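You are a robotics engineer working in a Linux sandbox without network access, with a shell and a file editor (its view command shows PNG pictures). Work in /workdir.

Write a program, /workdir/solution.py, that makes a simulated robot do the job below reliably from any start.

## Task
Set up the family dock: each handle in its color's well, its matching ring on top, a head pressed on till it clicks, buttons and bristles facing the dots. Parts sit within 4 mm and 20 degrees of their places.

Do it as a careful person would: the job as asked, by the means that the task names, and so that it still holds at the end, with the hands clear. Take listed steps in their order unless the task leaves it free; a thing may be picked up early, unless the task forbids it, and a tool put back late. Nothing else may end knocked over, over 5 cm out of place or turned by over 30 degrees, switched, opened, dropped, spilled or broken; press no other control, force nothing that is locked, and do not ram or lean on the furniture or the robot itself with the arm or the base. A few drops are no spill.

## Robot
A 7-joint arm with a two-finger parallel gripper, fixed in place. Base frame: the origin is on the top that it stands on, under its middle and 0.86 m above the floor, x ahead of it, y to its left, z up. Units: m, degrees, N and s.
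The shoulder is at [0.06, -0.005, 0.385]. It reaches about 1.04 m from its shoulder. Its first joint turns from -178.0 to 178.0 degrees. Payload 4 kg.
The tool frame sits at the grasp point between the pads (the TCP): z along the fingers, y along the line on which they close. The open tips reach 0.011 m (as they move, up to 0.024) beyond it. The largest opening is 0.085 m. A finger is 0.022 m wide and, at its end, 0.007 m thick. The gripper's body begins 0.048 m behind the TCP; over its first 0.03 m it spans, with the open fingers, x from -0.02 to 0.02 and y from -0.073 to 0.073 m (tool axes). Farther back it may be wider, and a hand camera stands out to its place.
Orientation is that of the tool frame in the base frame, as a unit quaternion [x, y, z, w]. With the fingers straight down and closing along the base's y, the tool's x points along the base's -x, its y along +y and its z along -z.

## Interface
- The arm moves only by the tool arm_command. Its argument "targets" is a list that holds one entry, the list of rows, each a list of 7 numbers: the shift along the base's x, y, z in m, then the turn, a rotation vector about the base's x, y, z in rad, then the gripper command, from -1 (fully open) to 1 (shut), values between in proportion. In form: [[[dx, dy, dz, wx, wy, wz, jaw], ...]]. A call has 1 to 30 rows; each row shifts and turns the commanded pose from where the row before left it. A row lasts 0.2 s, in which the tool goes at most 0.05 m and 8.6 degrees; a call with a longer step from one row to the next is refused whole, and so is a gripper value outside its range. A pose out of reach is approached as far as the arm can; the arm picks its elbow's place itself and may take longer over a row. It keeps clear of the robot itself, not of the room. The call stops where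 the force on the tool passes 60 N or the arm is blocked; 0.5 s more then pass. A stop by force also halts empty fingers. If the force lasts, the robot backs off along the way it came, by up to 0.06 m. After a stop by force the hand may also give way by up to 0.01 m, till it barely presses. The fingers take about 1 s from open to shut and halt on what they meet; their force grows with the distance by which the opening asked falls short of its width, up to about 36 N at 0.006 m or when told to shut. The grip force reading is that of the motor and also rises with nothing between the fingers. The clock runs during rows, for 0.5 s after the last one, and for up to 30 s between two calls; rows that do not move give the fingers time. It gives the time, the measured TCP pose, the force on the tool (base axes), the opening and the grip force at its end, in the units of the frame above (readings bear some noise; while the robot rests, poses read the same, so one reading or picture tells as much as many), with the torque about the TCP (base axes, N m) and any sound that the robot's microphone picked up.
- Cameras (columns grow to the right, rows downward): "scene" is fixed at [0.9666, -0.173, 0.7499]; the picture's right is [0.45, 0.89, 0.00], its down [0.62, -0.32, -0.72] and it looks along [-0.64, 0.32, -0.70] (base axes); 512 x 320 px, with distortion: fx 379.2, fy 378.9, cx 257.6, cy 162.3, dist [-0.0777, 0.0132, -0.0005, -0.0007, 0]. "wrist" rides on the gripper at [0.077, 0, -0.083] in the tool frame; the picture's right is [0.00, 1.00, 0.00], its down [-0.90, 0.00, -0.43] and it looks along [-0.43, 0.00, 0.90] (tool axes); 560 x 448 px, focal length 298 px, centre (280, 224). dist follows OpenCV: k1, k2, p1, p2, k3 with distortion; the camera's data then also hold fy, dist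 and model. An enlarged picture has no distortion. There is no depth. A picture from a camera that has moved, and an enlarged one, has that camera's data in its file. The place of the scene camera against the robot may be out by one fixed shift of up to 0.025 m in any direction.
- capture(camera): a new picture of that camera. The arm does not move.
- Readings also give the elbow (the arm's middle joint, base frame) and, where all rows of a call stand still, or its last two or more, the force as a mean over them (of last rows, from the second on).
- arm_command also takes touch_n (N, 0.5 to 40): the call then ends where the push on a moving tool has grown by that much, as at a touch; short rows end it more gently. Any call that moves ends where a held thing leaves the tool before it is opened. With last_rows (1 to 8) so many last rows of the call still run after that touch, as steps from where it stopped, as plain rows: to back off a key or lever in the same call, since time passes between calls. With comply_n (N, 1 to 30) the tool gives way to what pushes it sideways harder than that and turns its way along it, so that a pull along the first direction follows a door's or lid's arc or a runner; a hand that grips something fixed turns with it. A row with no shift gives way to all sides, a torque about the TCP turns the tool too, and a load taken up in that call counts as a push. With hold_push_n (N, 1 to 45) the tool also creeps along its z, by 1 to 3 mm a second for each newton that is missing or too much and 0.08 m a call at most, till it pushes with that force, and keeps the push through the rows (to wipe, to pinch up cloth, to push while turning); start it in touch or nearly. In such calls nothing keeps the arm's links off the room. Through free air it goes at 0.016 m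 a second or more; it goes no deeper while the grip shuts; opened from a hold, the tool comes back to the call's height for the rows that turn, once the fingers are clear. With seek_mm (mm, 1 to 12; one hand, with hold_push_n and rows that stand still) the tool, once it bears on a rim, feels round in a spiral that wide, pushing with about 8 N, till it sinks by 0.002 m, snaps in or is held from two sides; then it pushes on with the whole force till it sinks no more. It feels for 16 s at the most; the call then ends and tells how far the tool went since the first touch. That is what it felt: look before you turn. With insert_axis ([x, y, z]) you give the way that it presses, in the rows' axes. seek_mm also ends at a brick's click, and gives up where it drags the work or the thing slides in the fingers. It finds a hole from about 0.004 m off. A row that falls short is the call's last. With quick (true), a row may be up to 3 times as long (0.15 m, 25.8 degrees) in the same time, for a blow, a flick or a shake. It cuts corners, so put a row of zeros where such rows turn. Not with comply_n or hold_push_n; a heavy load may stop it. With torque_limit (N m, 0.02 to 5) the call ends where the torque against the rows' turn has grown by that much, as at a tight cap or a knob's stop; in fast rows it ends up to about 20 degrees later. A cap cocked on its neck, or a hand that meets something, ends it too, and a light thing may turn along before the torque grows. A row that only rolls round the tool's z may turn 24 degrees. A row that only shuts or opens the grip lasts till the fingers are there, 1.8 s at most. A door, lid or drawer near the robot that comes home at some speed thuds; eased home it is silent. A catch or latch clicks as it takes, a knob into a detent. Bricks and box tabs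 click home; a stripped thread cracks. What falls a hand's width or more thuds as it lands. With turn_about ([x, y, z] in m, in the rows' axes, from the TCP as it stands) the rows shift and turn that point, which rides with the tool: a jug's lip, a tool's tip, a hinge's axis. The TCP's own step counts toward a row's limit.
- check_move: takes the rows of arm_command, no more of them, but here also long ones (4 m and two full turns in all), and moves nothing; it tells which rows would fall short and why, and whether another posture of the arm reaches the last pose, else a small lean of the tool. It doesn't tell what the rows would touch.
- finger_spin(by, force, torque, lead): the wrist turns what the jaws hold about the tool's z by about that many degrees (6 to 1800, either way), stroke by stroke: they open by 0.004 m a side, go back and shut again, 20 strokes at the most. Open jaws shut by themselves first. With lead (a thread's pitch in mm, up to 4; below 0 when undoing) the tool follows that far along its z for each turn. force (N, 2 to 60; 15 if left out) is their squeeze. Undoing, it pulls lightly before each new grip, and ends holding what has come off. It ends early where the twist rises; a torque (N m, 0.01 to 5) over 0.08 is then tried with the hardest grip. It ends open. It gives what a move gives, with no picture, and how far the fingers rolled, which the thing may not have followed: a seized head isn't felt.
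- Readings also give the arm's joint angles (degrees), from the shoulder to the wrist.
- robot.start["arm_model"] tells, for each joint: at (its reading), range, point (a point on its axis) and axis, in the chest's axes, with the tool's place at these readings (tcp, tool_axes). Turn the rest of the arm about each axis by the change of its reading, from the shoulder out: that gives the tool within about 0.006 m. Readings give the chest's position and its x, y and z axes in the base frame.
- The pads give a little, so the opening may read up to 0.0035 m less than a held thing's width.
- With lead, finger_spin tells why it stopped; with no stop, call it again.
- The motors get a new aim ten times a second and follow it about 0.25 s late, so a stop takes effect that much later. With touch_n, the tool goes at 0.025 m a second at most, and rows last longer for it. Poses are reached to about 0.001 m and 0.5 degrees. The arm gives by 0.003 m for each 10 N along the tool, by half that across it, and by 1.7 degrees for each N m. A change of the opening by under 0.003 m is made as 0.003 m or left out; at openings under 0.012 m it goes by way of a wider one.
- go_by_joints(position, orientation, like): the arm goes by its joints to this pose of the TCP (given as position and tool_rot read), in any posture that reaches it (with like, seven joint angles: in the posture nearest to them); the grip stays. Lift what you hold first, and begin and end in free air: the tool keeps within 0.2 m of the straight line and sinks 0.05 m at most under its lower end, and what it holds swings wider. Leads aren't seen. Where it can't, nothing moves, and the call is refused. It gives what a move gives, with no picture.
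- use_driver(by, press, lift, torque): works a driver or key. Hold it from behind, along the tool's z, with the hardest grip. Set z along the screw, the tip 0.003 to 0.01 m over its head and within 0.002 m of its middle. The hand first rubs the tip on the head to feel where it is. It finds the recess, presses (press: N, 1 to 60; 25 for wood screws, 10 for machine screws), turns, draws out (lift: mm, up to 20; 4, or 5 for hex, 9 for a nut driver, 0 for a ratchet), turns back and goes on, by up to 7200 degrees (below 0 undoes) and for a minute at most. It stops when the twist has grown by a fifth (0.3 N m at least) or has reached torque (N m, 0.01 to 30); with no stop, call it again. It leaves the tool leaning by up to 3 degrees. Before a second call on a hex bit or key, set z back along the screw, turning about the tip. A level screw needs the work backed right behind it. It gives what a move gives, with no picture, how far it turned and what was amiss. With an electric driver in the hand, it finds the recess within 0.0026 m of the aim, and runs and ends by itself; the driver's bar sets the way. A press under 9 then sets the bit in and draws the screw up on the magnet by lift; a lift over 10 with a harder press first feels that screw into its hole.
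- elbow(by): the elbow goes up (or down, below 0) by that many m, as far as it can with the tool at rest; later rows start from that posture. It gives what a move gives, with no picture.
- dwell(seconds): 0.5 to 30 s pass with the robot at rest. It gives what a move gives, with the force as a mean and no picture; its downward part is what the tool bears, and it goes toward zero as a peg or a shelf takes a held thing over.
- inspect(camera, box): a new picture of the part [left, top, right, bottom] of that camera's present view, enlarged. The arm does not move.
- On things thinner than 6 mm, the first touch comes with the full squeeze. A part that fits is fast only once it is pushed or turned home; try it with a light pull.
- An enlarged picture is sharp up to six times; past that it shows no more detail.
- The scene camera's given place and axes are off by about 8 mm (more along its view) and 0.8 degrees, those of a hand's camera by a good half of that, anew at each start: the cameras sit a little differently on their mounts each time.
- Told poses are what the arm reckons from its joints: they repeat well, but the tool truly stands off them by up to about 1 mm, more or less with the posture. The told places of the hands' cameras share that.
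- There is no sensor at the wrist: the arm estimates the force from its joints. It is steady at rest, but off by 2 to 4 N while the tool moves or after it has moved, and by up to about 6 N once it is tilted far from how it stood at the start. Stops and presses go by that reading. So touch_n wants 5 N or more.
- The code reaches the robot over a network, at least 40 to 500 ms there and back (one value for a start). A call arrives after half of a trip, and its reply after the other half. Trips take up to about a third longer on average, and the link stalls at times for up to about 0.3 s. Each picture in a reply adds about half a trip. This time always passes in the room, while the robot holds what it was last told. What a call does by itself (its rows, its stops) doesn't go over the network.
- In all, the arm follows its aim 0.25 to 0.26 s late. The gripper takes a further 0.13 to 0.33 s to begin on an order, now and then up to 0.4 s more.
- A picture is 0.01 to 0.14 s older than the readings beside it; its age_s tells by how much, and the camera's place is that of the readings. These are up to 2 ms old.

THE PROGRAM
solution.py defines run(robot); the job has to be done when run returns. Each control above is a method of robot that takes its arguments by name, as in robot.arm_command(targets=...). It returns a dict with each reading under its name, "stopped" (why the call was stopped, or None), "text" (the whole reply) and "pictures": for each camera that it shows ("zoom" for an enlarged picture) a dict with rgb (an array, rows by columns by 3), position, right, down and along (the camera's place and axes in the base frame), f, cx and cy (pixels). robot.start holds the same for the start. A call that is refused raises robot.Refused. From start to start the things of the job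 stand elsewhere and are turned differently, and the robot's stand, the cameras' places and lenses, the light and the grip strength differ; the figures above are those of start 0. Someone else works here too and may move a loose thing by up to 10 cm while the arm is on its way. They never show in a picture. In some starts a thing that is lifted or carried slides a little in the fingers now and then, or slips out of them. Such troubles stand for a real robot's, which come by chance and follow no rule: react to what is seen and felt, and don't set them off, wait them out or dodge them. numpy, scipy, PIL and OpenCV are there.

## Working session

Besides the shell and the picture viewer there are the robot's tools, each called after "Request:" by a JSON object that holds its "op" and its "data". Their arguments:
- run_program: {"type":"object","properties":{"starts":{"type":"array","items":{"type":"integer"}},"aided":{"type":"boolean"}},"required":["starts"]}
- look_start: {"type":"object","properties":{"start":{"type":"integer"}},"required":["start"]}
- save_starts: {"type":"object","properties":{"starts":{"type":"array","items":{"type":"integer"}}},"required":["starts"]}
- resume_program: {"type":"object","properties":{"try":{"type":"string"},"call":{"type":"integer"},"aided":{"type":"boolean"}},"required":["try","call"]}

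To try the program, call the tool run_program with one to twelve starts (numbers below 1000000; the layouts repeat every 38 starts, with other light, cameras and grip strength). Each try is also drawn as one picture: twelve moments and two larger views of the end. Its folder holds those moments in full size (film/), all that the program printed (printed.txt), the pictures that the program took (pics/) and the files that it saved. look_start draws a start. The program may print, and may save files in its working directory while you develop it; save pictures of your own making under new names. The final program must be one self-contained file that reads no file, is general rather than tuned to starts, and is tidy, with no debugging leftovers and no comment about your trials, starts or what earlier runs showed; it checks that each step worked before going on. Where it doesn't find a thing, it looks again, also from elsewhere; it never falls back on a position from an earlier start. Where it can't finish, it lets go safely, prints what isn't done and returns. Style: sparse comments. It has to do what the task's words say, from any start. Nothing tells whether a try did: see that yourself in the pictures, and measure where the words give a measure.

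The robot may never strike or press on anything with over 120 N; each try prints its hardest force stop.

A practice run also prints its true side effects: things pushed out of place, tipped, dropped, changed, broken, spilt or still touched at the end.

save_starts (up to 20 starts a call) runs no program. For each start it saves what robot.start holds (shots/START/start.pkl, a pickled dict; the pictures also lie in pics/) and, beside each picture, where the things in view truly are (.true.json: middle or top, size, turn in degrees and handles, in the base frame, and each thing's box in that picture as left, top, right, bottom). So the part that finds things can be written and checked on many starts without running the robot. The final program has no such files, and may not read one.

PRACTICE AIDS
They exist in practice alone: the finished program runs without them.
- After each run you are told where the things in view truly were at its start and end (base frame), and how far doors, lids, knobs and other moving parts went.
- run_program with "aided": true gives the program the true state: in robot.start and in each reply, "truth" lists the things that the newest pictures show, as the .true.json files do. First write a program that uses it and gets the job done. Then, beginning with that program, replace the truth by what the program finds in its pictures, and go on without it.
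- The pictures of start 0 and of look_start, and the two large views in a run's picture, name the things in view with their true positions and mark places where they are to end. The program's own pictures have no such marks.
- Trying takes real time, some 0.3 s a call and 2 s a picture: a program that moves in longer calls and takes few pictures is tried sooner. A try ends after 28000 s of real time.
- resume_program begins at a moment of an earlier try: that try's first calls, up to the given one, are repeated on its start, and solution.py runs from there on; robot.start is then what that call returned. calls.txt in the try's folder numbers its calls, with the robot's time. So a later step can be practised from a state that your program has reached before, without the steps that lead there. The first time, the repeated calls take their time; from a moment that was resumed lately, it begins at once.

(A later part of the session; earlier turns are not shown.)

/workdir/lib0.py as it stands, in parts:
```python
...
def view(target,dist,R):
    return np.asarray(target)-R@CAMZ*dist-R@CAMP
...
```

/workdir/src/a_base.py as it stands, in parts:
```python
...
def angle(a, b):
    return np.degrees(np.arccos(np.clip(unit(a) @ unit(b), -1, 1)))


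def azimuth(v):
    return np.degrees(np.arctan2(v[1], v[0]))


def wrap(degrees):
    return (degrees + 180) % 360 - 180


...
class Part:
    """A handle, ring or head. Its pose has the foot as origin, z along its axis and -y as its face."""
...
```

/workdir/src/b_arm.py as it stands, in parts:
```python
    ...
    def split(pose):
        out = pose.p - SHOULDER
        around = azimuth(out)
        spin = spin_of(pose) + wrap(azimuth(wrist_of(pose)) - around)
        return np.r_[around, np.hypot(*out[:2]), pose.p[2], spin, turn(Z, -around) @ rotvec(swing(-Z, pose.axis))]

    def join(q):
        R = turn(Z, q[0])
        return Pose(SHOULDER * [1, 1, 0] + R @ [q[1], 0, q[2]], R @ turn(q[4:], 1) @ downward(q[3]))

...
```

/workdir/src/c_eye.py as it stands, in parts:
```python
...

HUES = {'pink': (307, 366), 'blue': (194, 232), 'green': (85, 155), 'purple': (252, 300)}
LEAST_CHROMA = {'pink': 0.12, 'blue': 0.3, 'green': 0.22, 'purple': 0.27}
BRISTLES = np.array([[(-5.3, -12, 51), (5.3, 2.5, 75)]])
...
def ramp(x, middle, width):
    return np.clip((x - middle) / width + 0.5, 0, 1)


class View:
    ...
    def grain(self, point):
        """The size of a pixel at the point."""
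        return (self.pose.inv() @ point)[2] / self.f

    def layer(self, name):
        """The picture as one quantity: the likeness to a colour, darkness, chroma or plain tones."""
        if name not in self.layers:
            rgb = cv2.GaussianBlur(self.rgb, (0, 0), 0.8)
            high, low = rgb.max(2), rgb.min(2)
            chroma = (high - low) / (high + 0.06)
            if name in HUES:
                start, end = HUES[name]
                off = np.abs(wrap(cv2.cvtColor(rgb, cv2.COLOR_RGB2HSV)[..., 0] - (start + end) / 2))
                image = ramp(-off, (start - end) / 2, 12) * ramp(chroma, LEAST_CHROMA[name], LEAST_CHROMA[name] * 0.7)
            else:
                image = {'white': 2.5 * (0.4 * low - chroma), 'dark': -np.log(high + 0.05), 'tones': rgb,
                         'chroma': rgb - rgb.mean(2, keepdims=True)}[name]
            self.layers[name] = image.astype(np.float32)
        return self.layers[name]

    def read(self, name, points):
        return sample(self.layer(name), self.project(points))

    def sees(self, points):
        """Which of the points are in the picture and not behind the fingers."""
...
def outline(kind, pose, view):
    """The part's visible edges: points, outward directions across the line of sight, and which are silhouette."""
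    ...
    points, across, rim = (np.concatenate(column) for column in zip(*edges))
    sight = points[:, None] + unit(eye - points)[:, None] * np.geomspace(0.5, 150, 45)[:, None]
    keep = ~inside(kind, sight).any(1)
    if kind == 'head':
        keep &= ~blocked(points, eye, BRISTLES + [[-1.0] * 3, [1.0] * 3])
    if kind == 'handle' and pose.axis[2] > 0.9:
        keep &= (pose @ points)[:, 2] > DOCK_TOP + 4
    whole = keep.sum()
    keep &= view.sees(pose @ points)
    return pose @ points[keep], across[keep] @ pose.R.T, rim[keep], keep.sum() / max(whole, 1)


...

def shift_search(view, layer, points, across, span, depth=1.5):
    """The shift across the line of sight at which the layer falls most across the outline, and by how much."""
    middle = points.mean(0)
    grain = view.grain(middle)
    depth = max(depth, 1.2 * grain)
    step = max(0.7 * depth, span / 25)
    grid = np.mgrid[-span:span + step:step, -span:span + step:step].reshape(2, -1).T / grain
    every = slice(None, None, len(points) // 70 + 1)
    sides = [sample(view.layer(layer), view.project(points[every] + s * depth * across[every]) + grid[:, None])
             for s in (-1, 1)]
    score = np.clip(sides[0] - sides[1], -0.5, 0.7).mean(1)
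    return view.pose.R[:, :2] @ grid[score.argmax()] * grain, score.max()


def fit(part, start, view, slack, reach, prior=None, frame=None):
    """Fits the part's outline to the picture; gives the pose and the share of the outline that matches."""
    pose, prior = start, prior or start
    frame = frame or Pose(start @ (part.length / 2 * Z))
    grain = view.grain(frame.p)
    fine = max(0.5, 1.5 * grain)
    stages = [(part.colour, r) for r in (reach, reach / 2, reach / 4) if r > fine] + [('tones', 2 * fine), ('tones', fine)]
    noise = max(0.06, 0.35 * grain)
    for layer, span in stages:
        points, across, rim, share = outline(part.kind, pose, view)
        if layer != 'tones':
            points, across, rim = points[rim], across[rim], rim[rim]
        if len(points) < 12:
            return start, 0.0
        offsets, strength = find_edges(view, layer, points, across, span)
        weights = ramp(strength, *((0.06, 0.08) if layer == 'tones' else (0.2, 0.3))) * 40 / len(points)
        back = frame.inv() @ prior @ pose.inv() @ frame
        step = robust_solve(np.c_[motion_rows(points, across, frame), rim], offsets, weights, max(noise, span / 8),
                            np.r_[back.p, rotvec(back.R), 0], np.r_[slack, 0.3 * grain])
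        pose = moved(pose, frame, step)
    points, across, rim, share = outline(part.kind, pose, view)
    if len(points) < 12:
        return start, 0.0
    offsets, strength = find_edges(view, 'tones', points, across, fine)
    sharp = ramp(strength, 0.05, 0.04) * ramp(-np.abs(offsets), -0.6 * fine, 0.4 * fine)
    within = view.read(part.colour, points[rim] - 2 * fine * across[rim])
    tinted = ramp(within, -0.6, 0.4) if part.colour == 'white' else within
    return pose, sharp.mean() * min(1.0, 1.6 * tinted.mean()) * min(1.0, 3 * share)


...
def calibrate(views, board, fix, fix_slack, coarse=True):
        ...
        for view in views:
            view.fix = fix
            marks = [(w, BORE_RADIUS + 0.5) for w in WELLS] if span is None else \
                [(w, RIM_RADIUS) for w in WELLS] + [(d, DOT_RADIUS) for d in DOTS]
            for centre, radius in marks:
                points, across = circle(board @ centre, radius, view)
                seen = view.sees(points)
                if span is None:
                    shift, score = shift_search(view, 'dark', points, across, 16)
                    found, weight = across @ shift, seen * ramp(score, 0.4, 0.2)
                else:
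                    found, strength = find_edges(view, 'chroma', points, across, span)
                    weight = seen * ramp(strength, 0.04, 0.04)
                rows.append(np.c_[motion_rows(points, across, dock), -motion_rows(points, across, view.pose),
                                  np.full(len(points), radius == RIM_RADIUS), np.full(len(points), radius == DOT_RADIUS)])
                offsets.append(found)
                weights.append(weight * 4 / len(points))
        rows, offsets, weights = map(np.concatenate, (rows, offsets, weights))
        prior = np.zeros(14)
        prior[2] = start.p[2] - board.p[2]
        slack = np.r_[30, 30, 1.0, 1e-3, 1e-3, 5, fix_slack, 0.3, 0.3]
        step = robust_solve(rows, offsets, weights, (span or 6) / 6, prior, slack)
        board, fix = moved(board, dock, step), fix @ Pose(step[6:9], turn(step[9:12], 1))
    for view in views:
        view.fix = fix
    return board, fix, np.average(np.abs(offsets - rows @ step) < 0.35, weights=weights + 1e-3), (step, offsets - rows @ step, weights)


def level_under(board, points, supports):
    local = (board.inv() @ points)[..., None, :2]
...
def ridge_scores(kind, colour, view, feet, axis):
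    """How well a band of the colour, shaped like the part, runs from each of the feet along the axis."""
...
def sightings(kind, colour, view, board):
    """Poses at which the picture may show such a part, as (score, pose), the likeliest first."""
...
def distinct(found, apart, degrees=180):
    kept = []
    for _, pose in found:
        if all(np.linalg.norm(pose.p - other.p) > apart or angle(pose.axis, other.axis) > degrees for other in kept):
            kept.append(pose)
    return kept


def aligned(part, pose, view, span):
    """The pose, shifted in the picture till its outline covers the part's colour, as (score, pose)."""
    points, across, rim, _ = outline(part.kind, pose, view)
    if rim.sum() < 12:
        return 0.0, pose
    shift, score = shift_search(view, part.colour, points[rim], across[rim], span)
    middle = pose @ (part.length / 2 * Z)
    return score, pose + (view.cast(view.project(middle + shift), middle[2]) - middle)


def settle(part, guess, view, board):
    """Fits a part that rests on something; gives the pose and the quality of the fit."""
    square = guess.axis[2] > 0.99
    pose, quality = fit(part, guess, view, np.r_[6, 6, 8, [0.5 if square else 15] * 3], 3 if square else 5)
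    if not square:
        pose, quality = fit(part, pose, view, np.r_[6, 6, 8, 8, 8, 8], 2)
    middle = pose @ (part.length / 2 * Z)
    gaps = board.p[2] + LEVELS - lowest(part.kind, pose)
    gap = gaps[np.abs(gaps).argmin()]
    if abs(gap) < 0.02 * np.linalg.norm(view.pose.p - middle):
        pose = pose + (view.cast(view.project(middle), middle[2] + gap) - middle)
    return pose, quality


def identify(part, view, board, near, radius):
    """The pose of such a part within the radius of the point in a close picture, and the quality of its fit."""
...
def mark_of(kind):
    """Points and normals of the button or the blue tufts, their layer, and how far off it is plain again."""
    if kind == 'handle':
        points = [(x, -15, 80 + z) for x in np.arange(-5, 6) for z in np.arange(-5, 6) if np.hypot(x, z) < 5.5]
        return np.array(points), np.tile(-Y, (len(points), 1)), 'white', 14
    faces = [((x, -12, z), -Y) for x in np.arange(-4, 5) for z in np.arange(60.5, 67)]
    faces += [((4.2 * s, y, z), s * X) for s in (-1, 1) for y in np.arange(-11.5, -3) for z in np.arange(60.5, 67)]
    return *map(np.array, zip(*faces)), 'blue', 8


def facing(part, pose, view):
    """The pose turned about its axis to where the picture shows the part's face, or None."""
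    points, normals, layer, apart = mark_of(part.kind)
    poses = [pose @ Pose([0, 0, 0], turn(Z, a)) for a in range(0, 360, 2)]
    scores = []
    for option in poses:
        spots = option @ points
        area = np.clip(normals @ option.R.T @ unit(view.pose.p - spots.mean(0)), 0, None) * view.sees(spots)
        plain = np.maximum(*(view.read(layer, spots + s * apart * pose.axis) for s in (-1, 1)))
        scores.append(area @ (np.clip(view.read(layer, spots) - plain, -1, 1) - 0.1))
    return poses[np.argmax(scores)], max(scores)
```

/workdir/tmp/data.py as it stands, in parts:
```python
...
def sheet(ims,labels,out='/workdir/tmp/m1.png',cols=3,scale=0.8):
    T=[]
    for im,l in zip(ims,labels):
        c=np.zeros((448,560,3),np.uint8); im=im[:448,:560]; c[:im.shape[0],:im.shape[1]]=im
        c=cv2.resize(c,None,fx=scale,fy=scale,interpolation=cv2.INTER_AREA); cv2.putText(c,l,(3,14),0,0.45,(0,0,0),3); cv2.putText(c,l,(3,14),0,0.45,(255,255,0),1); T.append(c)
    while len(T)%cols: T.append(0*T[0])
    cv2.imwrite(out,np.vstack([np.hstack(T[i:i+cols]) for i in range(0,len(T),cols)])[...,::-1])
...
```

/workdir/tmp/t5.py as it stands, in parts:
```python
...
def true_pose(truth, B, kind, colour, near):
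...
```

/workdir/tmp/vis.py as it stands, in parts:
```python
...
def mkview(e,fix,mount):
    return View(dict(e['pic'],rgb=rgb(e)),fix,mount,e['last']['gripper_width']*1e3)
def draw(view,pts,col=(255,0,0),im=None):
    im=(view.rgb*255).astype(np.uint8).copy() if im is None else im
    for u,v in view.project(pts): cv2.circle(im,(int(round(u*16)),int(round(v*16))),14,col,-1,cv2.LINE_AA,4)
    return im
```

```bash
cd /workdir && cat > tmp/t10.py <<'E'
exec(open('/workdir/tmp/t9.py').read().split("if __name__=='__main__':\n for run")[0])
ims=[];labs=[]
for run in RUNS:
    D,mount,B,fix,vs=cal(run); out=[]
    for e in D:
        w=e['tag'].split()
        if len(w)==3 and w[0] in ('hover','laid') and w[2]==sys.argv[1]:
            v=mkview(e,fix,mount); tp,t=true_pose(e['truth'],B,w[2],w[1],v.tool.p)
            if tp is None: continue
            part=Part(w[2],w[1],tp); t0=time.time()
            p,q=identify(part,v,B,part.centre,30)
            if p is None: out.append(f"{e['n']} NONE"); ims.append((v.rgb*255).astype(np.uint8)); labs.append(out[-1]); continue
            c=part.length/2*Z; err=(p@c-tp@c)@v.tool.R
            s=f"{e['n']}{w[1][:2]} q{q:.2f} {err.round(1)} t{angle(p.axis,Z):.0f}/{t['tilt']}"
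            if w[2]!='ring':
                f,sc=facing(part,p,v); s+=f" y{wrap(azimuth(f.R[:,0])-t['yaw']):.0f} s{sc:.1f}"
            out.append(s)
            if q<0.6 or np.abs(err).max()>1.5 or t['tilt'] not in (0,180): ims.append(draw(v,outline(part.kind,p,v)[0][::2])); labs.append(run[-3:]+' '+s)
    print(run[-3:],' | '.join(out),round(time.time()-t0,1))
if ims: sheet(ims[:20],labs[:20],cols=5,scale=0.7)
E
python3 tmp/t10.py handle;python3 tmp/t10.py head; python3 tmp/t10.py ring
```

```text
rt2 46pi q0.94 [ 0.2  0.1 -0.6] t0/0 y124 s0.0 | 65bl q0.60 [-0.7 -0.1 -0.5] t0/0 y6 s8.1 | 84gr q0.95 [ 0.  -0.1 -0.6] t0/0 y-121 s0.0 | 100pu q0.29 [-9.7  0.6 20.2] t55/0 y139 s0.0 0.5
rt0 30pi q0.18 [ 4.7 -0.7 72.3] t76/0 y-144 s0.0 | 50bl q0.94 [-0.2 -0.2  0.7] t0/0 y126 s0.0 | 66gr q0.90 [ 0.  -0.1  0.7] t0/0 y126 s0.0 | 86pu q0.61 [-1.4 -0.   0.9] t0/0 y0 s0.0 0.5
rt9 30pi q0.17 [ 18.4  -1.7 -19. ] t16/0 y86 s0.0 | 47bl q0.91 [ 0.1 -0.2 -0.2] t0/0 y-138 s0.0 | 64gr q0.95 [ 0.3 -0.1 -0.2] t0/0 y-140 s0.0 | 83pu q0.65 [ 0.  -0.  -0.2] t0/0 y122 s0.0 0.4
t12 30pi q0.96 [ 0.6 -0.2 -0.5] t0/0 y126 s0.0 | 48bl q0.92 [ 0.6  0.  -0.5] t0/0 y-26 s0.0 | 62gr q0.91 [ 0.6 -0.3 -0.4] t0/0 y126 s0.0 0.3
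t15 56pi q0.78 [ 0.2  0.3 -1.2] t0/0 y-19 s0.1 | 73bl q0.95 [ 0.   0.3 -1.1] t0/0 y-24 s0.2 | 91gr q0.95 [ 0.4  0.4 -1.1] t0/0 y124 s0.0 | 109pu q0.88 [ 0.3  0.4 -1.1] t0/0 y124 s0.0 0.3
t22 30pi q0.95 [ 0.8 -0.6 -0. ] t1/0 y122 s0.0 | 48bl q0.92 [ 0.7 -0.7 -0. ] t1/0 y-24 s0.1 | 66gr q0.87 [ 0.9 -0.7  0.1] t0/0 y122 s0.0 | 86pu q0.89 [ 0.8 -0.9  0.1] t0/0 y-138 s0.0 0.4
t26 45pi q0.66 [-1.3  0.1 -0.2] t0/0 y6 s0.7 | 65bl q0.61 [-1.3  0.2 -0.2] t0/0 y6 s5.3 | 81gr q0.47 [ 3.9  0.8 -1.2] t7/0 y-141 s0.0 | 99pu q0.92 [-0.5  0.3 -0.2] t0/0 y-140 s0.0 0.5
t31 60bl q0.94 [-0.  -0.1 -0.2] t0/0 y122 s0.0 | 78gr q0.93 [-0.1 -0.  -0.2] t0/0 y122 s0.0 | 97pu q0.95 [ 0.3  0.1 -0.2] t0/0 y-150 s0.0 0.4
rt2 195wh q1.00 [ 0.4  0.1 -0. ] t0/0 y-4 s22.3 | 226wh q0.99 [ 0.5  0.7 -0. ] t0/0 y-4 s19.8 | 256wh q0.99 [ 0.6 -0.  -0. ] t0/0 y-4 s19.7 | 285wh q1.00 [ 0.7  0.3 -0. ] t0/0 y-4 s17.2 0.8
rt0 211wh q0.99 [0.5 0.3 1.3] t0/0 y-4 s24.3 | 246wh q0.99 [0.4 0.4 1.3] t0/0 y-4 s28.0 | 273wh q0.99 [0.5 0.6 1.3] t0/0 y-4 s28.0 | 301wh q1.00 [0.7 0.3 1.3] t0/0 y-2 s24.1 0.8
rt9 213wh q1.00 [-0.   0.9  0.3] t0/0 y-6 s17.3 | 240wh q0.99 [0.  0.8 0.3] t0/0 y-6 s17.6 | 271wh q1.00 [0.3 0.1 0.3] t0/0 y-6 s13.0 | 296wh q0.98 [0.3 0.3 0.4] t1/0 y-4 s8.2 0.5
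t12  1.0
t15 200wh q1.00 [ 0.5  0.5 -0.6] t0/0 y-6 s24.2 | 227wh q1.00 [ 0.4  0.5 -0.6] t0/0 y-4 s25.6 | 257wh q1.00 [ 0.5  0.3 -0.6] t0/0 y-2 s24.2 | 283wh q1.00 [ 0.7 -0.2 -0.8] t0/0 y2 s40.4 0.8
t22 166wh q1.00 [ 1.1 -0.5  0.6] t0/0 y-4 s27.1 | 197wh q1.00 [ 1.3 -0.9  0.6] t0/0 y-2 s27.2 | 228wh q1.00 [ 0.8 -0.8  0.6] t0/0 y-2 s23.5 | 254wh q0.94 [0.5 0.4 0.8] t0/0 y-2 s10.3 0.5
t26 209wh q1.00 [-0.3 -0.2  0.3] t0/0 y-4 s25.5 | 240wh q1.00 [-0.3 -0.2  0.3] t0/0 y-4 s24.5 | 267wh q1.00 [-0.3  0.2  0.3] t0/0 y-4 s26.0 | 293wh q0.94 [ 0.4 -0.5  0.4] t1/0 y-4 s8.9 0.5
t31 173wh q1.00 [0.9 0.4 0.3] t0/0 y-4 s28.5 | 203wh q0.99 [0.7 0.  0.3] t0/0 y-2 s27.9 | 228wh q1.00 [ 0.  -0.1  0.3] t0/0 y-2 s23.9 0.7
rt2 30gr q0.81 [ 0.3 -0.7 -0.6] t0/0 | 43gr q0.94 [ 0.5  0.5 -0.6] t0/0 | 119pi q0.99 [-0.2 -0.1 -0.5] t0/0 | 136bl q0.92 [ 0.3 -0.1 -0.5] t0/0 | 156gr q0.93 [-0.6  0.3 -0.5] t0/0 | 176pu q0.92 [ 0.5 -0.4 -0.7] t0/0 0.2
rt0 105pi q0.67 [0.8 0.1 0.7] t0/0 | 123bl q1.00 [ 0.3  0.6 -0.3] t49/49 | 135bl q0.99 [ 0.5 -0.4  0.5] t0/0 | 138bl q0.83 [0.9 0.6 0.7] t0/0 | 158gr q0.99 [-0.3  0.1  0.8] t0/0 | 177pu q1.00 [0.3 0.4 0.5] t51/51 | 189pu q0.98 [ 0.7 -0.1  0.4] t0/0 | 192pu q0.57 [0.7 0.7 0.7] t0/0 0.2
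rt9 104pi q0.91 [-0.   0.  -1.4] t90/90 | 117pi q0.91 [-0.2 -0.  -1.3] t90/90 | 132pi q0.91 [-0.1 -0.  -1.4] t90/90 | 147pi q0.91 [-0.4 -0.1 -1.3] t90/90 | 159bl q1.00 [ 0.   0.6 -0.2] t0/180 | 177gr q0.94 [ 0.1  0.3 -0.2] t0/0 | 193pu q1.00 [ 0.5  0.3 -0.2] t0/0 0.1
t12  0.6
t15 30pi q0.88 [ 1.1 -0.3 -2.5] t90/90 | 42gr q0.89 [ 0.1  0.1 -1.1] t0/0 | 53gr q0.91 [-0.6  0.2 -1.1] t0/0 | 141bl q0.99 [ 0.4 -0.1 -1.1] t0/0 | 161gr q0.89 [-0.3 -0.5 -1.1] t0/0 | 180pu q0.94 [-0.4  0.2 -1.1] t0/0 0.1
t22 105pi q0.75 [0.8 0.6 0. ] t1/0 | 124bl q0.96 [0.3 0.3 0. ] t0/0 0.1
t26 30bl q1.00 [-0.4  0.5 -0.1] t0/0 | 42bl q0.95 [-0.  -0.4 -0.1] t0/0 | 118pi q0.62 [ 0.3 -0.5 -0.2] t0/0 | 137bl q0.98 [ 0.9 -0.2 -0.1] t0/0 | 158gr q0.98 [ 0.7  0.1 -0. ] t0/0 | 178pu q0.98 [ 1.2 -0.1 -0.9] t51/50 | 189pu q0.99 [ 0.1 -1.1 -0.3] t0/0 | 192pu q0.92 [ 0.9 -0.4 -0.1] t0/0 0.2
t31 31pi q0.89 [ 0.8 -0.1 -0.4] t53/52 | 43pi q0.95 [0.8 0.7 0.4] t0/0 | 115bl q0.90 [ 0.8  0.5 -0.2] t0/0 | 134gr q0.94 [ 1.6 -0.2  0.3] t0/0 | 153pu q0.25 [ 1.1  0.6 -0.5] t0/0 0.3
```

View /workdir/tmp/m1.png

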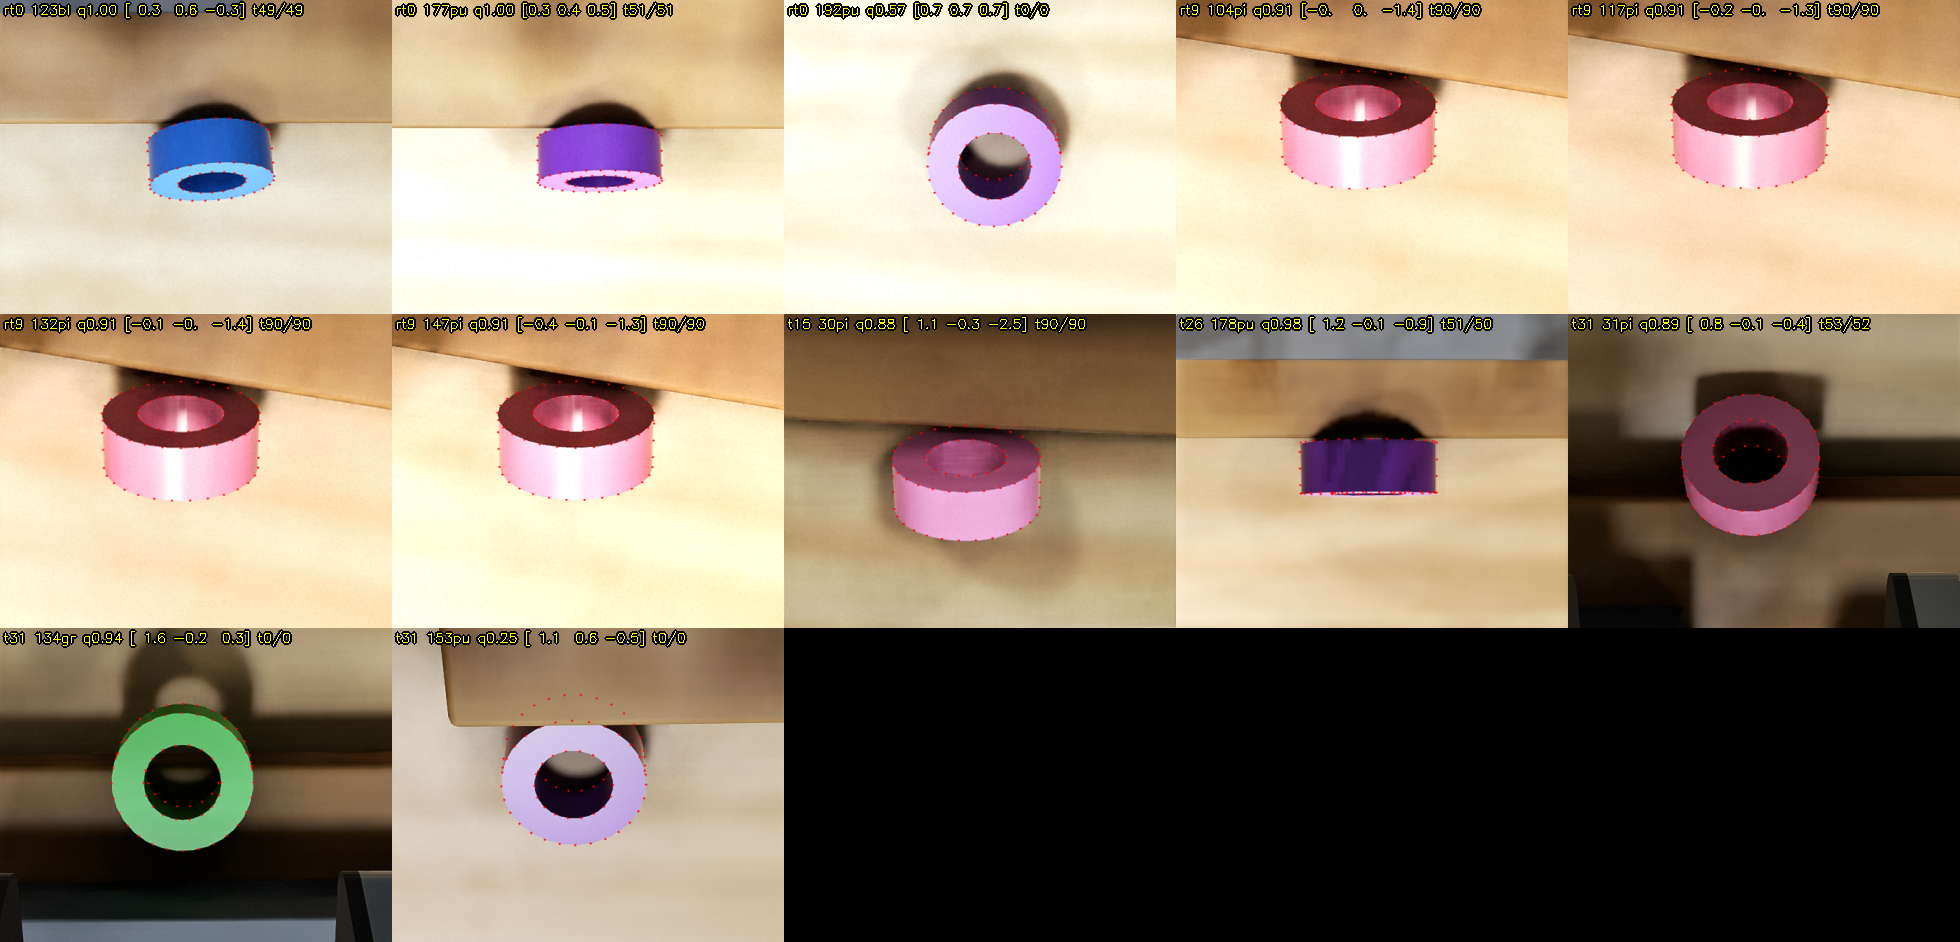

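```bash
cd /workdir && cat > tmp/t11.py <<'E'
exec(open('/workdir/tmp/t9.py').read().split("if __name__=='__main__':\n for run")[0])
ims=[];labs=[]
for run,n in [(0,100),(1,30),(2,30),(6,81),(6,45)]:
    D,mount,B,fix,vs=cal(RUNS[run]); e=[e for e in D if e['n']==n][0]; w=e['tag'].split()
    v=mkview(e,fix,mount); tp,t=true_pose(e['truth'],B,w[2],w[1],v.tool.p); part=Part(w[2],w[1],tp)
    p,q=identify(part,v,B,part.centre,30)
    im=draw(v,outline(part.kind,p,v)[0][::2]); im=draw(v,tp@mark_of('handle')[0][::3],(0,255,0),im)
    ims.append(im); labs.append(f'{n} {q:.2f}')
    ims.append((np.dstack([v.layer(w[1]),np.clip(v.layer('white'),0,1),0*v.layer('white')])*255).astype(np.uint8)); labs.append('')
    f=sightings('handle',w[1],v,B)
    print(n,[(round(s,2),round(angle(p.axis,Z))) for s,p in f[:1]],[ (round(angle(p.axis,Z)),round(np.linalg.norm(p.p-tp.p))) for p in distinct(f,25,20)[:8]], ridge_scores('handle',w[1],v,tp.p[None],Z))
sheet(ims[::2]+ims[1::2],labs[::2]+labs[1::2],cols=5,scale=0.7)
E
python3 tmp/t11.py
```

```text
100 [(np.float64(0.9), 0)] [(0, 7), (30, 46), (30, 36), (30, 54), (58, 73), (88, 78), (58, 84), (58, 92)] [0.53]
30 [(np.float64(0.73), 0)] [(0, 13), (88, 78), (88, 103), (88, 113), (88, 82), (58, 78), (30, 40), (58, 84)] [0.04]
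30 [(np.float64(0.68), 0)] [(0, 6), (30, 42), (88, 81), (88, 81), (88, 103), (88, 109), (58, 86), (58, 86)] [0.16]
81 [(np.float64(0.9), 0)] [(0, 10), (0, 16), (30, 54), (30, 40), (58, 75), (58, 76), (88, 108), (88, 65)] [0.61]
45 [(np.float64(0.83), 0)] [(0, 10), (0, 16), (30, 44), (30, 46), (58, 76), (30, 57), (30, 40), (58, 73)] [0.6]
```

View /workdir/tmp/m1.png

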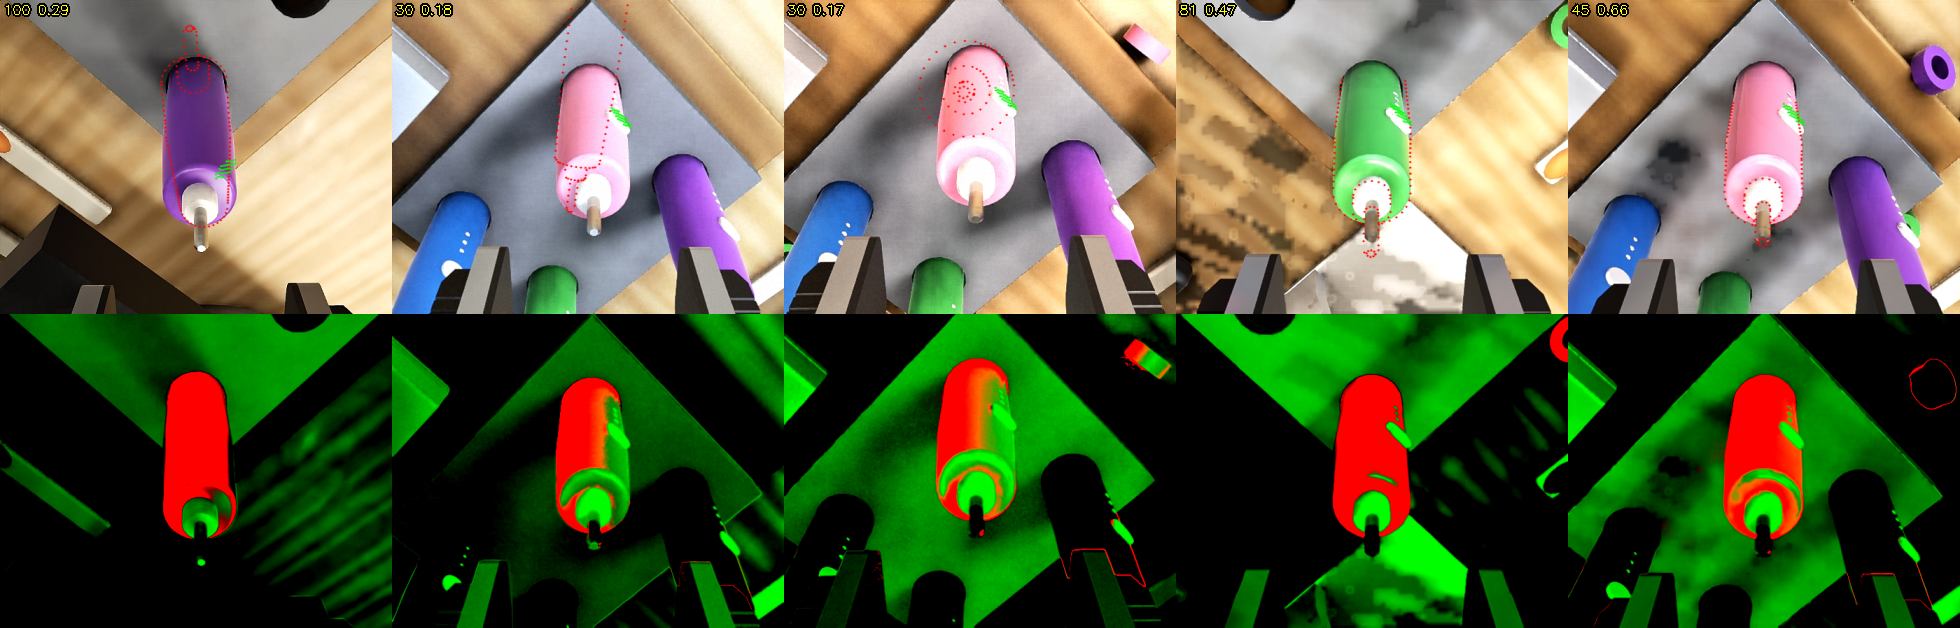

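```bash
cd /workdir && python3 - <<'E'
s=open('src/c_eye.py').read()
s=s.replace("HUES = {'pink': (307, 366), 'blue': (194, 232), 'green': (85, 155), 'purple': (252, 300)}\nLEAST_CHROMA = {'pink': 0.12, 'blue': 0.3, 'green': 0.22, 'purple': 0.27}",
"HUES = {'pink': (303, 366), 'blue': (194, 232), 'green': (85, 155), 'purple': (250, 299)}\nLEAST_CHROMA = {'pink': 0.12, 'blue': 0.3, 'green': 0.2, 'purple': 0.16}")
s=s.replace("""                image = ramp(-off, (start - end) / 2, 12) * ramp(chroma, LEAST_CHROMA[name], LEAST_CHROMA[name] * 0.7)
""","""                least = LEAST_CHROMA[name] * (1 - 0.55 * ramp(high, 0.9, 0.2))
                image = ramp(-off, (start - end) / 2, 12) * ramp(chroma, least, 0.7 * least)
""")
a=s.index("def shift_search"); b=s.index("def fit(")
s=s[:a]+'''def shifts_within(span, step, ways):
    steps = step * np.arange(-round(span / step), round(span / step) + 1)
    return np.array(list(itertools.product(steps, repeat=len(ways)))) @ ways


def falls(view, layer, points, across, depth):
    return view.read(layer, points - depth * across) - view.read(layer, points + depth * across)


def aligned(part, pose, view, span, ways=(X, Y)):
    """The pose, shifted along the ways till its outline lies on the picture's edges, as (score, pose)."""
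    score, finest = 0.0, max(0.3, view.grain(pose.p))
    while span > 1.6 * finest:
        step = max(finest, span / (9 if len(ways) > 1 else 40))
        points, across, rim, _ = outline(part.kind, pose, view)
        if rim.sum() < 12:
            break
        few, shifts = slice(None, None, len(points) // 90 + 1), shifts_within(span, step, ways)
        points, across, rim = points[few] + shifts[:, None], across[few], rim[few]
        tint = np.clip(falls(view, part.colour, points[:, rim], across[rim], 1.2 * step), -0.5, 0.7)
        edge = np.minimum(np.linalg.norm(falls(view, 'tones', points, across, 0.8 * step), axis=2), 0.25)
        scores = 0.5 * tint.mean(1) + 2.5 * edge.mean(1)
        score, pose = scores.max(), pose + shifts[scores.argmax()]
        span = 1.6 * step
    return score, pose


'''+s[b:]
a=s.index("def aligned(part, pose, view, span):"); b=s.index("def settle(")
s=s[:a]+s[b:]
s=s.replace("""                    shift, score = shift_search(view, 'dark', points, across, 16)
                    found, weight = across @ shift, seen * ramp(score, 0.4, 0.2)
""","""                    shifts = shifts_within(18, 1, (X, Y))
                    scores = np.clip(falls(view, 'dark', points + shifts[:, None], across, 1.5), -0.5, 0.7).mean(1)
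                    found, weight = across @ shifts[scores.argmax()], seen * ramp(scores.max(), 0.4, 0.2)
""")
s=s.replace("""    pose, quality = fit(part, guess, view, np.r_[6, 6, 8, [0.5 if square else 15] * 3], 3 if square else 5)
""","""    pose = aligned(part, guess, view, 14 if part.kind == 'handle' else 6)[1]
    pose, quality = fit(part, pose, view, np.r_[6, 6, 8, [0.5 if square else 15] * 3], 0 if square else 5)
""")
s=s.replace("(x, -15, 80 + z)","(x, -14.7, 82.5 + z)")
s=s.replace("""    keep &= view.sees(pose @ points)
""","""    keep &= view.sees(pose @ points)
""")
s=s.replace("    return board, fix, np.average(np.abs(offsets - rows @ step) < 0.35, weights=weights + 1e-3), (step, offsets - rows @ step, weights)\n","    return board, fix, np.average(np.abs(offsets - rows @ step) < 0.35, weights=weights + 1e-3), (step, offsets - rows @ step, weights)\n\n\n")
open('src/c_eye.py','w').write(s)
E
python3 tmp/t10.py head; python3 tmp/t10.py ring; python3 tmp/t10.py handle
```

```text
rt2 195wh q1.00 [ 0.4  0.1 -0. ] t0/0 y-4 s22.5 | 226wh q0.99 [ 0.5  0.7 -0. ] t0/0 y-4 s19.8 | 256wh q0.99 [ 0.6 -0.  -0. ] t0/0 y-4 s19.9 | 285wh q1.00 [ 0.7  0.3 -0.1] t0/0 y-4 s17.4 0.8
rt0 211wh q0.99 [0.4 0.3 1.2] t0/0 y-4 s25.1 | 246wh q0.99 [0.4 0.4 1.2] t0/0 y-4 s28.7 | 273wh q0.99 [0.5 0.6 1.2] t0/0 y-4 s28.2 | 301wh q1.00 [0.6 0.3 1.3] t0/0 y-2 s25.4 0.9
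rt9 213wh q1.00 [-0.   0.9  0.3] t0/0 y-6 s17.5 | 240wh q0.99 [0.  0.8 0.3] t0/0 y-6 s17.9 | 271wh q1.00 [0.3 0.1 0.3] t0/0 y-6 s13.1 | 296wh q0.98 [0.3 0.3 0.3] t0/0 y-4 s8.1 0.6
t12  1.2
t15 200wh q1.00 [ 0.5  0.5 -0.6] t0/0 y-6 s24.6 | 227wh q1.00 [ 0.4  0.5 -0.6] t0/0 y-4 s26.0 | 257wh q1.00 [ 0.6  0.3 -0.6] t0/0 y-2 s24.2 | 283wh q1.00 [ 0.7 -0.2 -0.8] t0/0 y2 s40.5 0.9
t22 166wh q1.00 [ 1.1 -0.5  0.6] t0/0 y-4 s27.1 | 197wh q1.00 [ 1.3 -0.9  0.6] t0/0 y-2 s28.3 | 228wh q1.00 [ 0.8 -0.8  0.6] t0/0 y-2 s24.2 | 254wh q0.93 [0.5 0.5 0.8] t0/0 y-2 s10.3 0.6
t26 209wh q1.00 [-0.3 -0.2  0.3] t0/0 y-4 s25.8 | 240wh q1.00 [-0.3 -0.2  0.3] t0/0 y-4 s24.6 | 267wh q1.00 [-0.3  0.2  0.3] t0/0 y-4 s25.9 | 293wh q0.94 [ 0.4 -0.5  0.4] t1/0 y-4 s9.0 0.6
t31 173wh q1.00 [0.8 0.4 0.3] t0/0 y-4 s28.9 | 203wh q1.00 [0.7 0.  0.3] t0/0 y-2 s28.4 | 228wh q1.00 [ 0.  -0.1  0.3] t0/0 y-2 s24.4 0.7
rt2 30gr q0.81 [ 0.3 -0.7 -0.6] t0/0 | 43gr q0.94 [ 0.5  0.5 -0.6] t0/0 | 119pi q0.99 [-0.2 -0.1 -0.5] t0/0 | 136bl q0.91 [ 0.3 -0.1 -0.5] t0/0 | 156gr q0.93 [-0.6  0.3 -0.5] t0/0 | 176pu q0.92 [ 0.5 -0.4 -0.7] t0/0 0.4
rt0 105pi q0.97 [0.8 0.2 0.7] t0/0 | 123bl q1.00 [ 0.3  0.6 -0.3] t49/49 | 135bl q0.98 [ 0.5 -0.4  0.5] t0/0 | 138bl q0.99 [0.9 0.6 0.7] t0/0 | 158gr q0.99 [-0.3  0.1  0.7] t0/0 | 177pu q1.00 [0.3 0.5 0.5] t51/51 | 189pu q0.99 [ 0.8 -0.1  0.3] t0/0 | 192pu q0.96 [0.7 0.7 0.7] t0/0 0.4
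rt9 104pi q0.91 [-0.   0.  -1.4] t90/90 | 117pi q0.91 [-0.2 -0.  -1.4] t90/90 | 132pi q0.91 [-0.1 -0.  -1.4] t90/90 | 147pi q0.91 [-0.4 -0.1 -1.3] t90/90 | 159bl q1.00 [ 0.   0.6 -0.2] t0/180 | 177gr q0.93 [ 0.1  0.3 -0.2] t0/0 | 193pu q1.00 [ 0.5  0.3 -0.2] t0/0 0.4
t12  1.0
t15 30pi q0.88 [ 1.1 -0.3 -2.5] t90/90 | 42gr q0.89 [ 0.1  0.1 -1.1] t0/0 | 53gr q0.91 [-0.6  0.2 -1.1] t0/0 | 141bl q0.99 [ 0.4 -0.1 -1.1] t0/0 | 161gr q0.89 [-0.3 -0.5 -1.1] t0/0 | 180pu q0.94 [-0.4  0.2 -1.1] t0/0 0.4
t22 105pi q0.97 [0.8 0.6 0. ] t1/0 | 124bl q0.96 [0.3 0.3 0. ] t0/0 0.4
t26 30bl q1.00 [-0.4  0.5 -0.1] t0/0 | 42bl q0.95 [-0.  -0.4 -0.1] t0/0 | 118pi q0.96 [ 0.3 -0.5 -0.2] t0/0 | 137bl q0.98 [ 0.9 -0.2 -0.1] t0/0 | 158gr q0.98 [ 0.7  0.1 -0. ] t0/0 | 178pu q0.98 [ 1.2 -0.1 -0.9] t51/50 | 189pu q0.99 [ 0.1 -1.1 -0.3] t0/0 | 192pu q0.98 [ 0.9 -0.4 -0.1] t0/0 0.4
t31 31pi q0.89 [ 0.8 -0.1 -0.4] t53/52 | 43pi q0.96 [0.8 0.7 0.4] t0/0 | 115bl q0.90 [ 0.8  0.5 -0.2] t0/0 | 134gr q0.94 [ 1.6 -0.2  0.2] t0/0 | 153pu q0.79 [ 1.1  0.6 -0.5] t0/0 0.6
rt2 46pi q0.95 [ 0.2  0.1 -0.6] t0/0 y6 s3.1 | 65bl q0.94 [ 0.4 -0.1 -0.6] t0/0 y8 s7.6 | 84gr q0.94 [ 0.1 -0.1 -0.6] t0/0 y8 s7.2 | 100pu q0.73 [ 0.3 -0.  -0.6] t0/0 y0 s0.0 0.5
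rt0 30pi q0.65 [ 0.1 -0.1  0.7] t0/0 y-8 s1.4 | 50bl q0.95 [-0.2 -0.2  0.7] t0/0 y6 s8.8 | 66gr q0.92 [ 0.  -0.1  0.7] t0/0 y6 s6.6 | 86pu q0.93 [-0.1 -0.   0.7] t1/0 y0 s0.0 0.3
rt9 30pi q0.71 [ 0.2  0.2 -0.2] t0/0 y-18 s0.2 | 47bl q0.93 [ 0.1 -0.2 -0.2] t0/0 y8 s6.4 | 64gr q0.95 [ 0.3 -0.1 -0.2] t0/0 y8 s5.9 | 83pu q0.92 [ 0.5  0.  -0.2] t0/0 y8 s5.5 0.3
t12 30pi q0.96 [ 0.6 -0.2 -0.5] t0/0 y4 s4.1 | 48bl q0.93 [ 0.6  0.  -0.5] t0/0 y6 s7.2 | 62gr q0.92 [ 0.6 -0.3 -0.4] t0/0 y4 s4.9 0.3
t15 56pi q0.91 [ 0.3  0.3 -1.2] t0/0 y4 s2.0 | 73bl q0.95 [ 0.   0.3 -1.2] t0/0 y4 s11.1 | 91gr q0.95 [ 0.4  0.4 -1.1] t0/0 y8 s6.9 | 109pu q0.96 [ 0.4  0.4 -1.1] t0/0 y10 s6.7 0.3
t22 30pi q0.95 [ 0.8 -0.6 -0. ] t1/0 y6 s6.3 | 48bl q0.93 [ 0.7 -0.7  0. ] t1/0 y6 s10.2 | 66gr q0.88 [ 0.9 -0.7  0.1] t0/0 y6 s7.8 | 86pu q0.95 [ 0.8 -0.9  0.1] t0/0 y6 s7.9 0.3
t26 45pi q0.92 [-0.6  0.2 -0.2] t0/0 y6 s4.3 | 65bl q0.93 [-0.4  0.2 -0.2] t0/0 y8 s7.3 | 81gr q0.86 [-0.4  0.2 -0.2] t0/0 y10 s7.5 | 99pu q0.94 [-0.5  0.3 -0.2] t0/0 y6 s6.1 0.3
t31 60bl q0.94 [-0.  -0.1 -0.3] t0/0 y6 s11.4 | 78gr q0.93 [-0.1 -0.  -0.2] t0/0 y4 s9.8 | 97pu q0.96 [ 0.3  0.1 -0.2] t0/0 y6 s8.5 0.3
```

```bash
cd /workdir && python3 - <<'E'
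s=open('src/c_eye.py').read()
s=s.replace("(x, -14.7, 82.5 + z)","(x, -13.8, 82.5 + z)")
s=s.replace("area @ (np.clip(view.read(layer, spots) - plain, -1, 1) - 0.1)","area @ (np.tanh(5 * (view.read(layer, spots) - plain)) - 0.25)")
open('src/c_eye.py','w').write(s)
E
cat > tmp/t12.py <<'E'
exec(open('/workdir/tmp/t9.py').read().split("if __name__=='__main__':\n for run")[0])
for run in RUNS:
    D,mount,B,fix,vs=cal(run); out=[]
    for e in D:
        w=e['tag'].split()
        if len(w)==3 and w[0] in sys.argv[1].split(',') and w[2]==sys.argv[2]:
            v=mkview(e,fix,mount); tp,t=true_pose(e['truth'],B,w[2],w[1],v.tool.p)
            if tp is None or t['tilt']>20: continue
            part=Part(w[2],w[1],tp)
            p=aligned(part,tp,v,3)[1]; p,q=fit(part,p,v,np.r_[2,2,.5,.5,.5,.5],0)
            f,sc=facing(part,p,v); rel=wrap(azimuth(v.pose.p-p.p)-t['yaw']+90)
            out.append(f"{w[1][:2]} q{q:.2f} r{rel:.0f} y{wrap(azimuth(f.R[:,0])-t['yaw']):.0f} s{sc:.1f}")
    print(run[-3:],' | '.join(out))
E
python3 tmp/t12.py hover,placed handle; python3 tmp/t12.py hover,placed head
```

```text
rt2 pi q0.92 r45 y2 s14.0 | pi q0.93 r46 y4 s14.1 | bl q0.91 r45 y6 s15.5 | bl q0.92 r47 y6 s14.6 | gr q0.92 r46 y6 s15.3 | gr q0.92 r46 y4 s14.9 | pu q0.74 r137 y-0 s0.0 | pu q0.84 r136 y-0 s0.0
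rt0 pi q0.65 r46 y4 s11.1 | pi q0.73 r46 y4 s13.3 | bl q0.94 r46 y6 s16.3 | bl q0.93 r46 y6 s15.9 | gr q0.91 r46 y6 s16.3 | gr q0.94 r46 y4 s15.5 | pu q0.93 r137 y-0 s0.0 | pu q0.93 r136 y-0 s0.0
rt9 pi q0.67 r44 y0 s7.5 | pi q0.89 r43 y2 s12.5 | bl q0.91 r44 y4 s15.3 | bl q0.91 r44 y4 s14.5 | gr q0.92 r43 y4 s15.6 | gr q0.92 r43 y4 s15.2 | pu q0.91 r43 y4 s15.3 | pu q0.62 r43 y6 s14.9
t12 pi q0.92 r45 y4 s15.3 | pi q0.86 r45 y2 s13.9 | bl q0.89 r45 y6 s16.5 | gr q0.89 r46 y4 s15.8
t15 pi q0.84 r43 y2 s12.9 | pi q0.84 r44 y4 s14.5 | bl q0.88 r43 y6 s17.9 | bl q0.83 r43 y6 s17.1 | gr q0.91 r43 y4 s17.3 | gr q0.86 r43 y4 s17.0 | pu q0.95 r43 y4 s17.3 | pu q0.85 r43 y6 s17.4
t22 pi q0.94 r42 y4 s17.0 | pi q0.89 r42 y4 s16.6 | bl q0.91 r42 y6 s17.6 | bl q0.80 r43 y6 s16.9 | gr q0.87 r42 y6 s17.7 | gr q0.87 r42 y6 s17.2 | pu q0.95 r42 y4 s17.7 | pu q0.87 r43 y6 s16.7
t26 pi q0.89 r44 y2 s15.2 | pi q0.90 r45 y4 s15.2 | bl q0.92 r46 y6 s16.0 | bl q0.88 r46 y6 s15.7 | gr q0.87 r46 y6 s16.3 | gr q0.86 r45 y4 s15.7 | pu q0.93 r45 y4 s15.9 | pu q0.70 r46 y6 s15.5
t31 bl q0.94 r42 y4 s17.3 | bl q0.95 r43 y4 s16.7 | gr q0.93 r42 y4 s17.4 | gr q0.92 r43 y4 s16.5 | pu q0.96 r42 y4 s17.0 | pu q0.90 r42 y4 s16.8
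rt2 wh q1.00 r45 y-4 s20.3 | wh q0.00 r-19 y0 s0.0 | wh q0.99 r47 y-4 s19.6 | wh q0.00 r-44 y0 s0.0 | wh q0.99 r46 y-4 s19.8 | wh q1.00 r24 y-2 s17.9
rt0 wh q1.00 r46 y-4 s21.4 | wh q0.73 r24 y-152 s-0.0 | wh q1.00 r46 y-4 s24.6 | wh q1.00 r41 y-4 s19.0 | wh q1.00 r47 y-4 s23.7 | wh q1.00 r-1 y0 s0.7 | wh q1.00 r30 y-2 s21.7 | wh q0.98 r26 y-2 s12.8
rt9 wh q1.00 r44 y-6 s14.4 | wh q1.00 r44 y-4 s17.6 | wh q0.99 r44 y-6 s15.2 | wh q1.00 r44 y-2 s19.3 | wh q1.00 r30 y-6 s12.4 | wh q0.99 r23 y-2 s10.3 | wh q0.99 r135 y-4 s7.4 | wh q0.79 r137 y-4 s6.9
t12 
t15 wh q0.99 r44 y-6 s19.9 | wh q0.98 r42 y-4 s20.6 | wh q0.99 r44 y-4 s21.8 | wh q0.99 r43 y-4 s19.0 | wh q1.00 r29 y-2 s21.4 | wh q0.98 r19 y-2 s15.3 | wh q1.00 r-31 y2 s34.3 | wh q0.85 r-23 y6 s20.6
t22 wh q1.00 r42 y-2 s22.3 | wh q0.91 r37 y-2 s23.4 | wh q1.00 r42 y-2 s24.2 | wh q0.92 r42 y-0 s22.8 | wh q1.00 r27 y-2 s23.8 | wh q1.00 r19 y-2 s19.7 | wh q0.93 r133 y-2 s9.3 | wh q0.86 r132 y2 s8.8
t26 wh q1.00 r45 y-4 s21.0 | wh q1.00 r41 y-2 s18.9 | wh q1.00 r45 y-4 s20.3 | wh q1.00 r41 y-4 s17.6 | wh q1.00 r30 y-4 s23.6 | wh q1.00 r21 y-2 s18.2 | wh q0.94 r135 y-4 s7.3 | wh q0.83 r139 y-2 s8.0
t31 wh q1.00 r41 y-2 s24.8 | wh q0.99 r39 y-2 s23.0 | wh q0.99 r41 y-2 s23.4 | wh q0.99 r38 y-2 s20.8 | wh q1.00 r27 y-2 s19.1 | wh q1.00 r20 y-2 s19.3
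```

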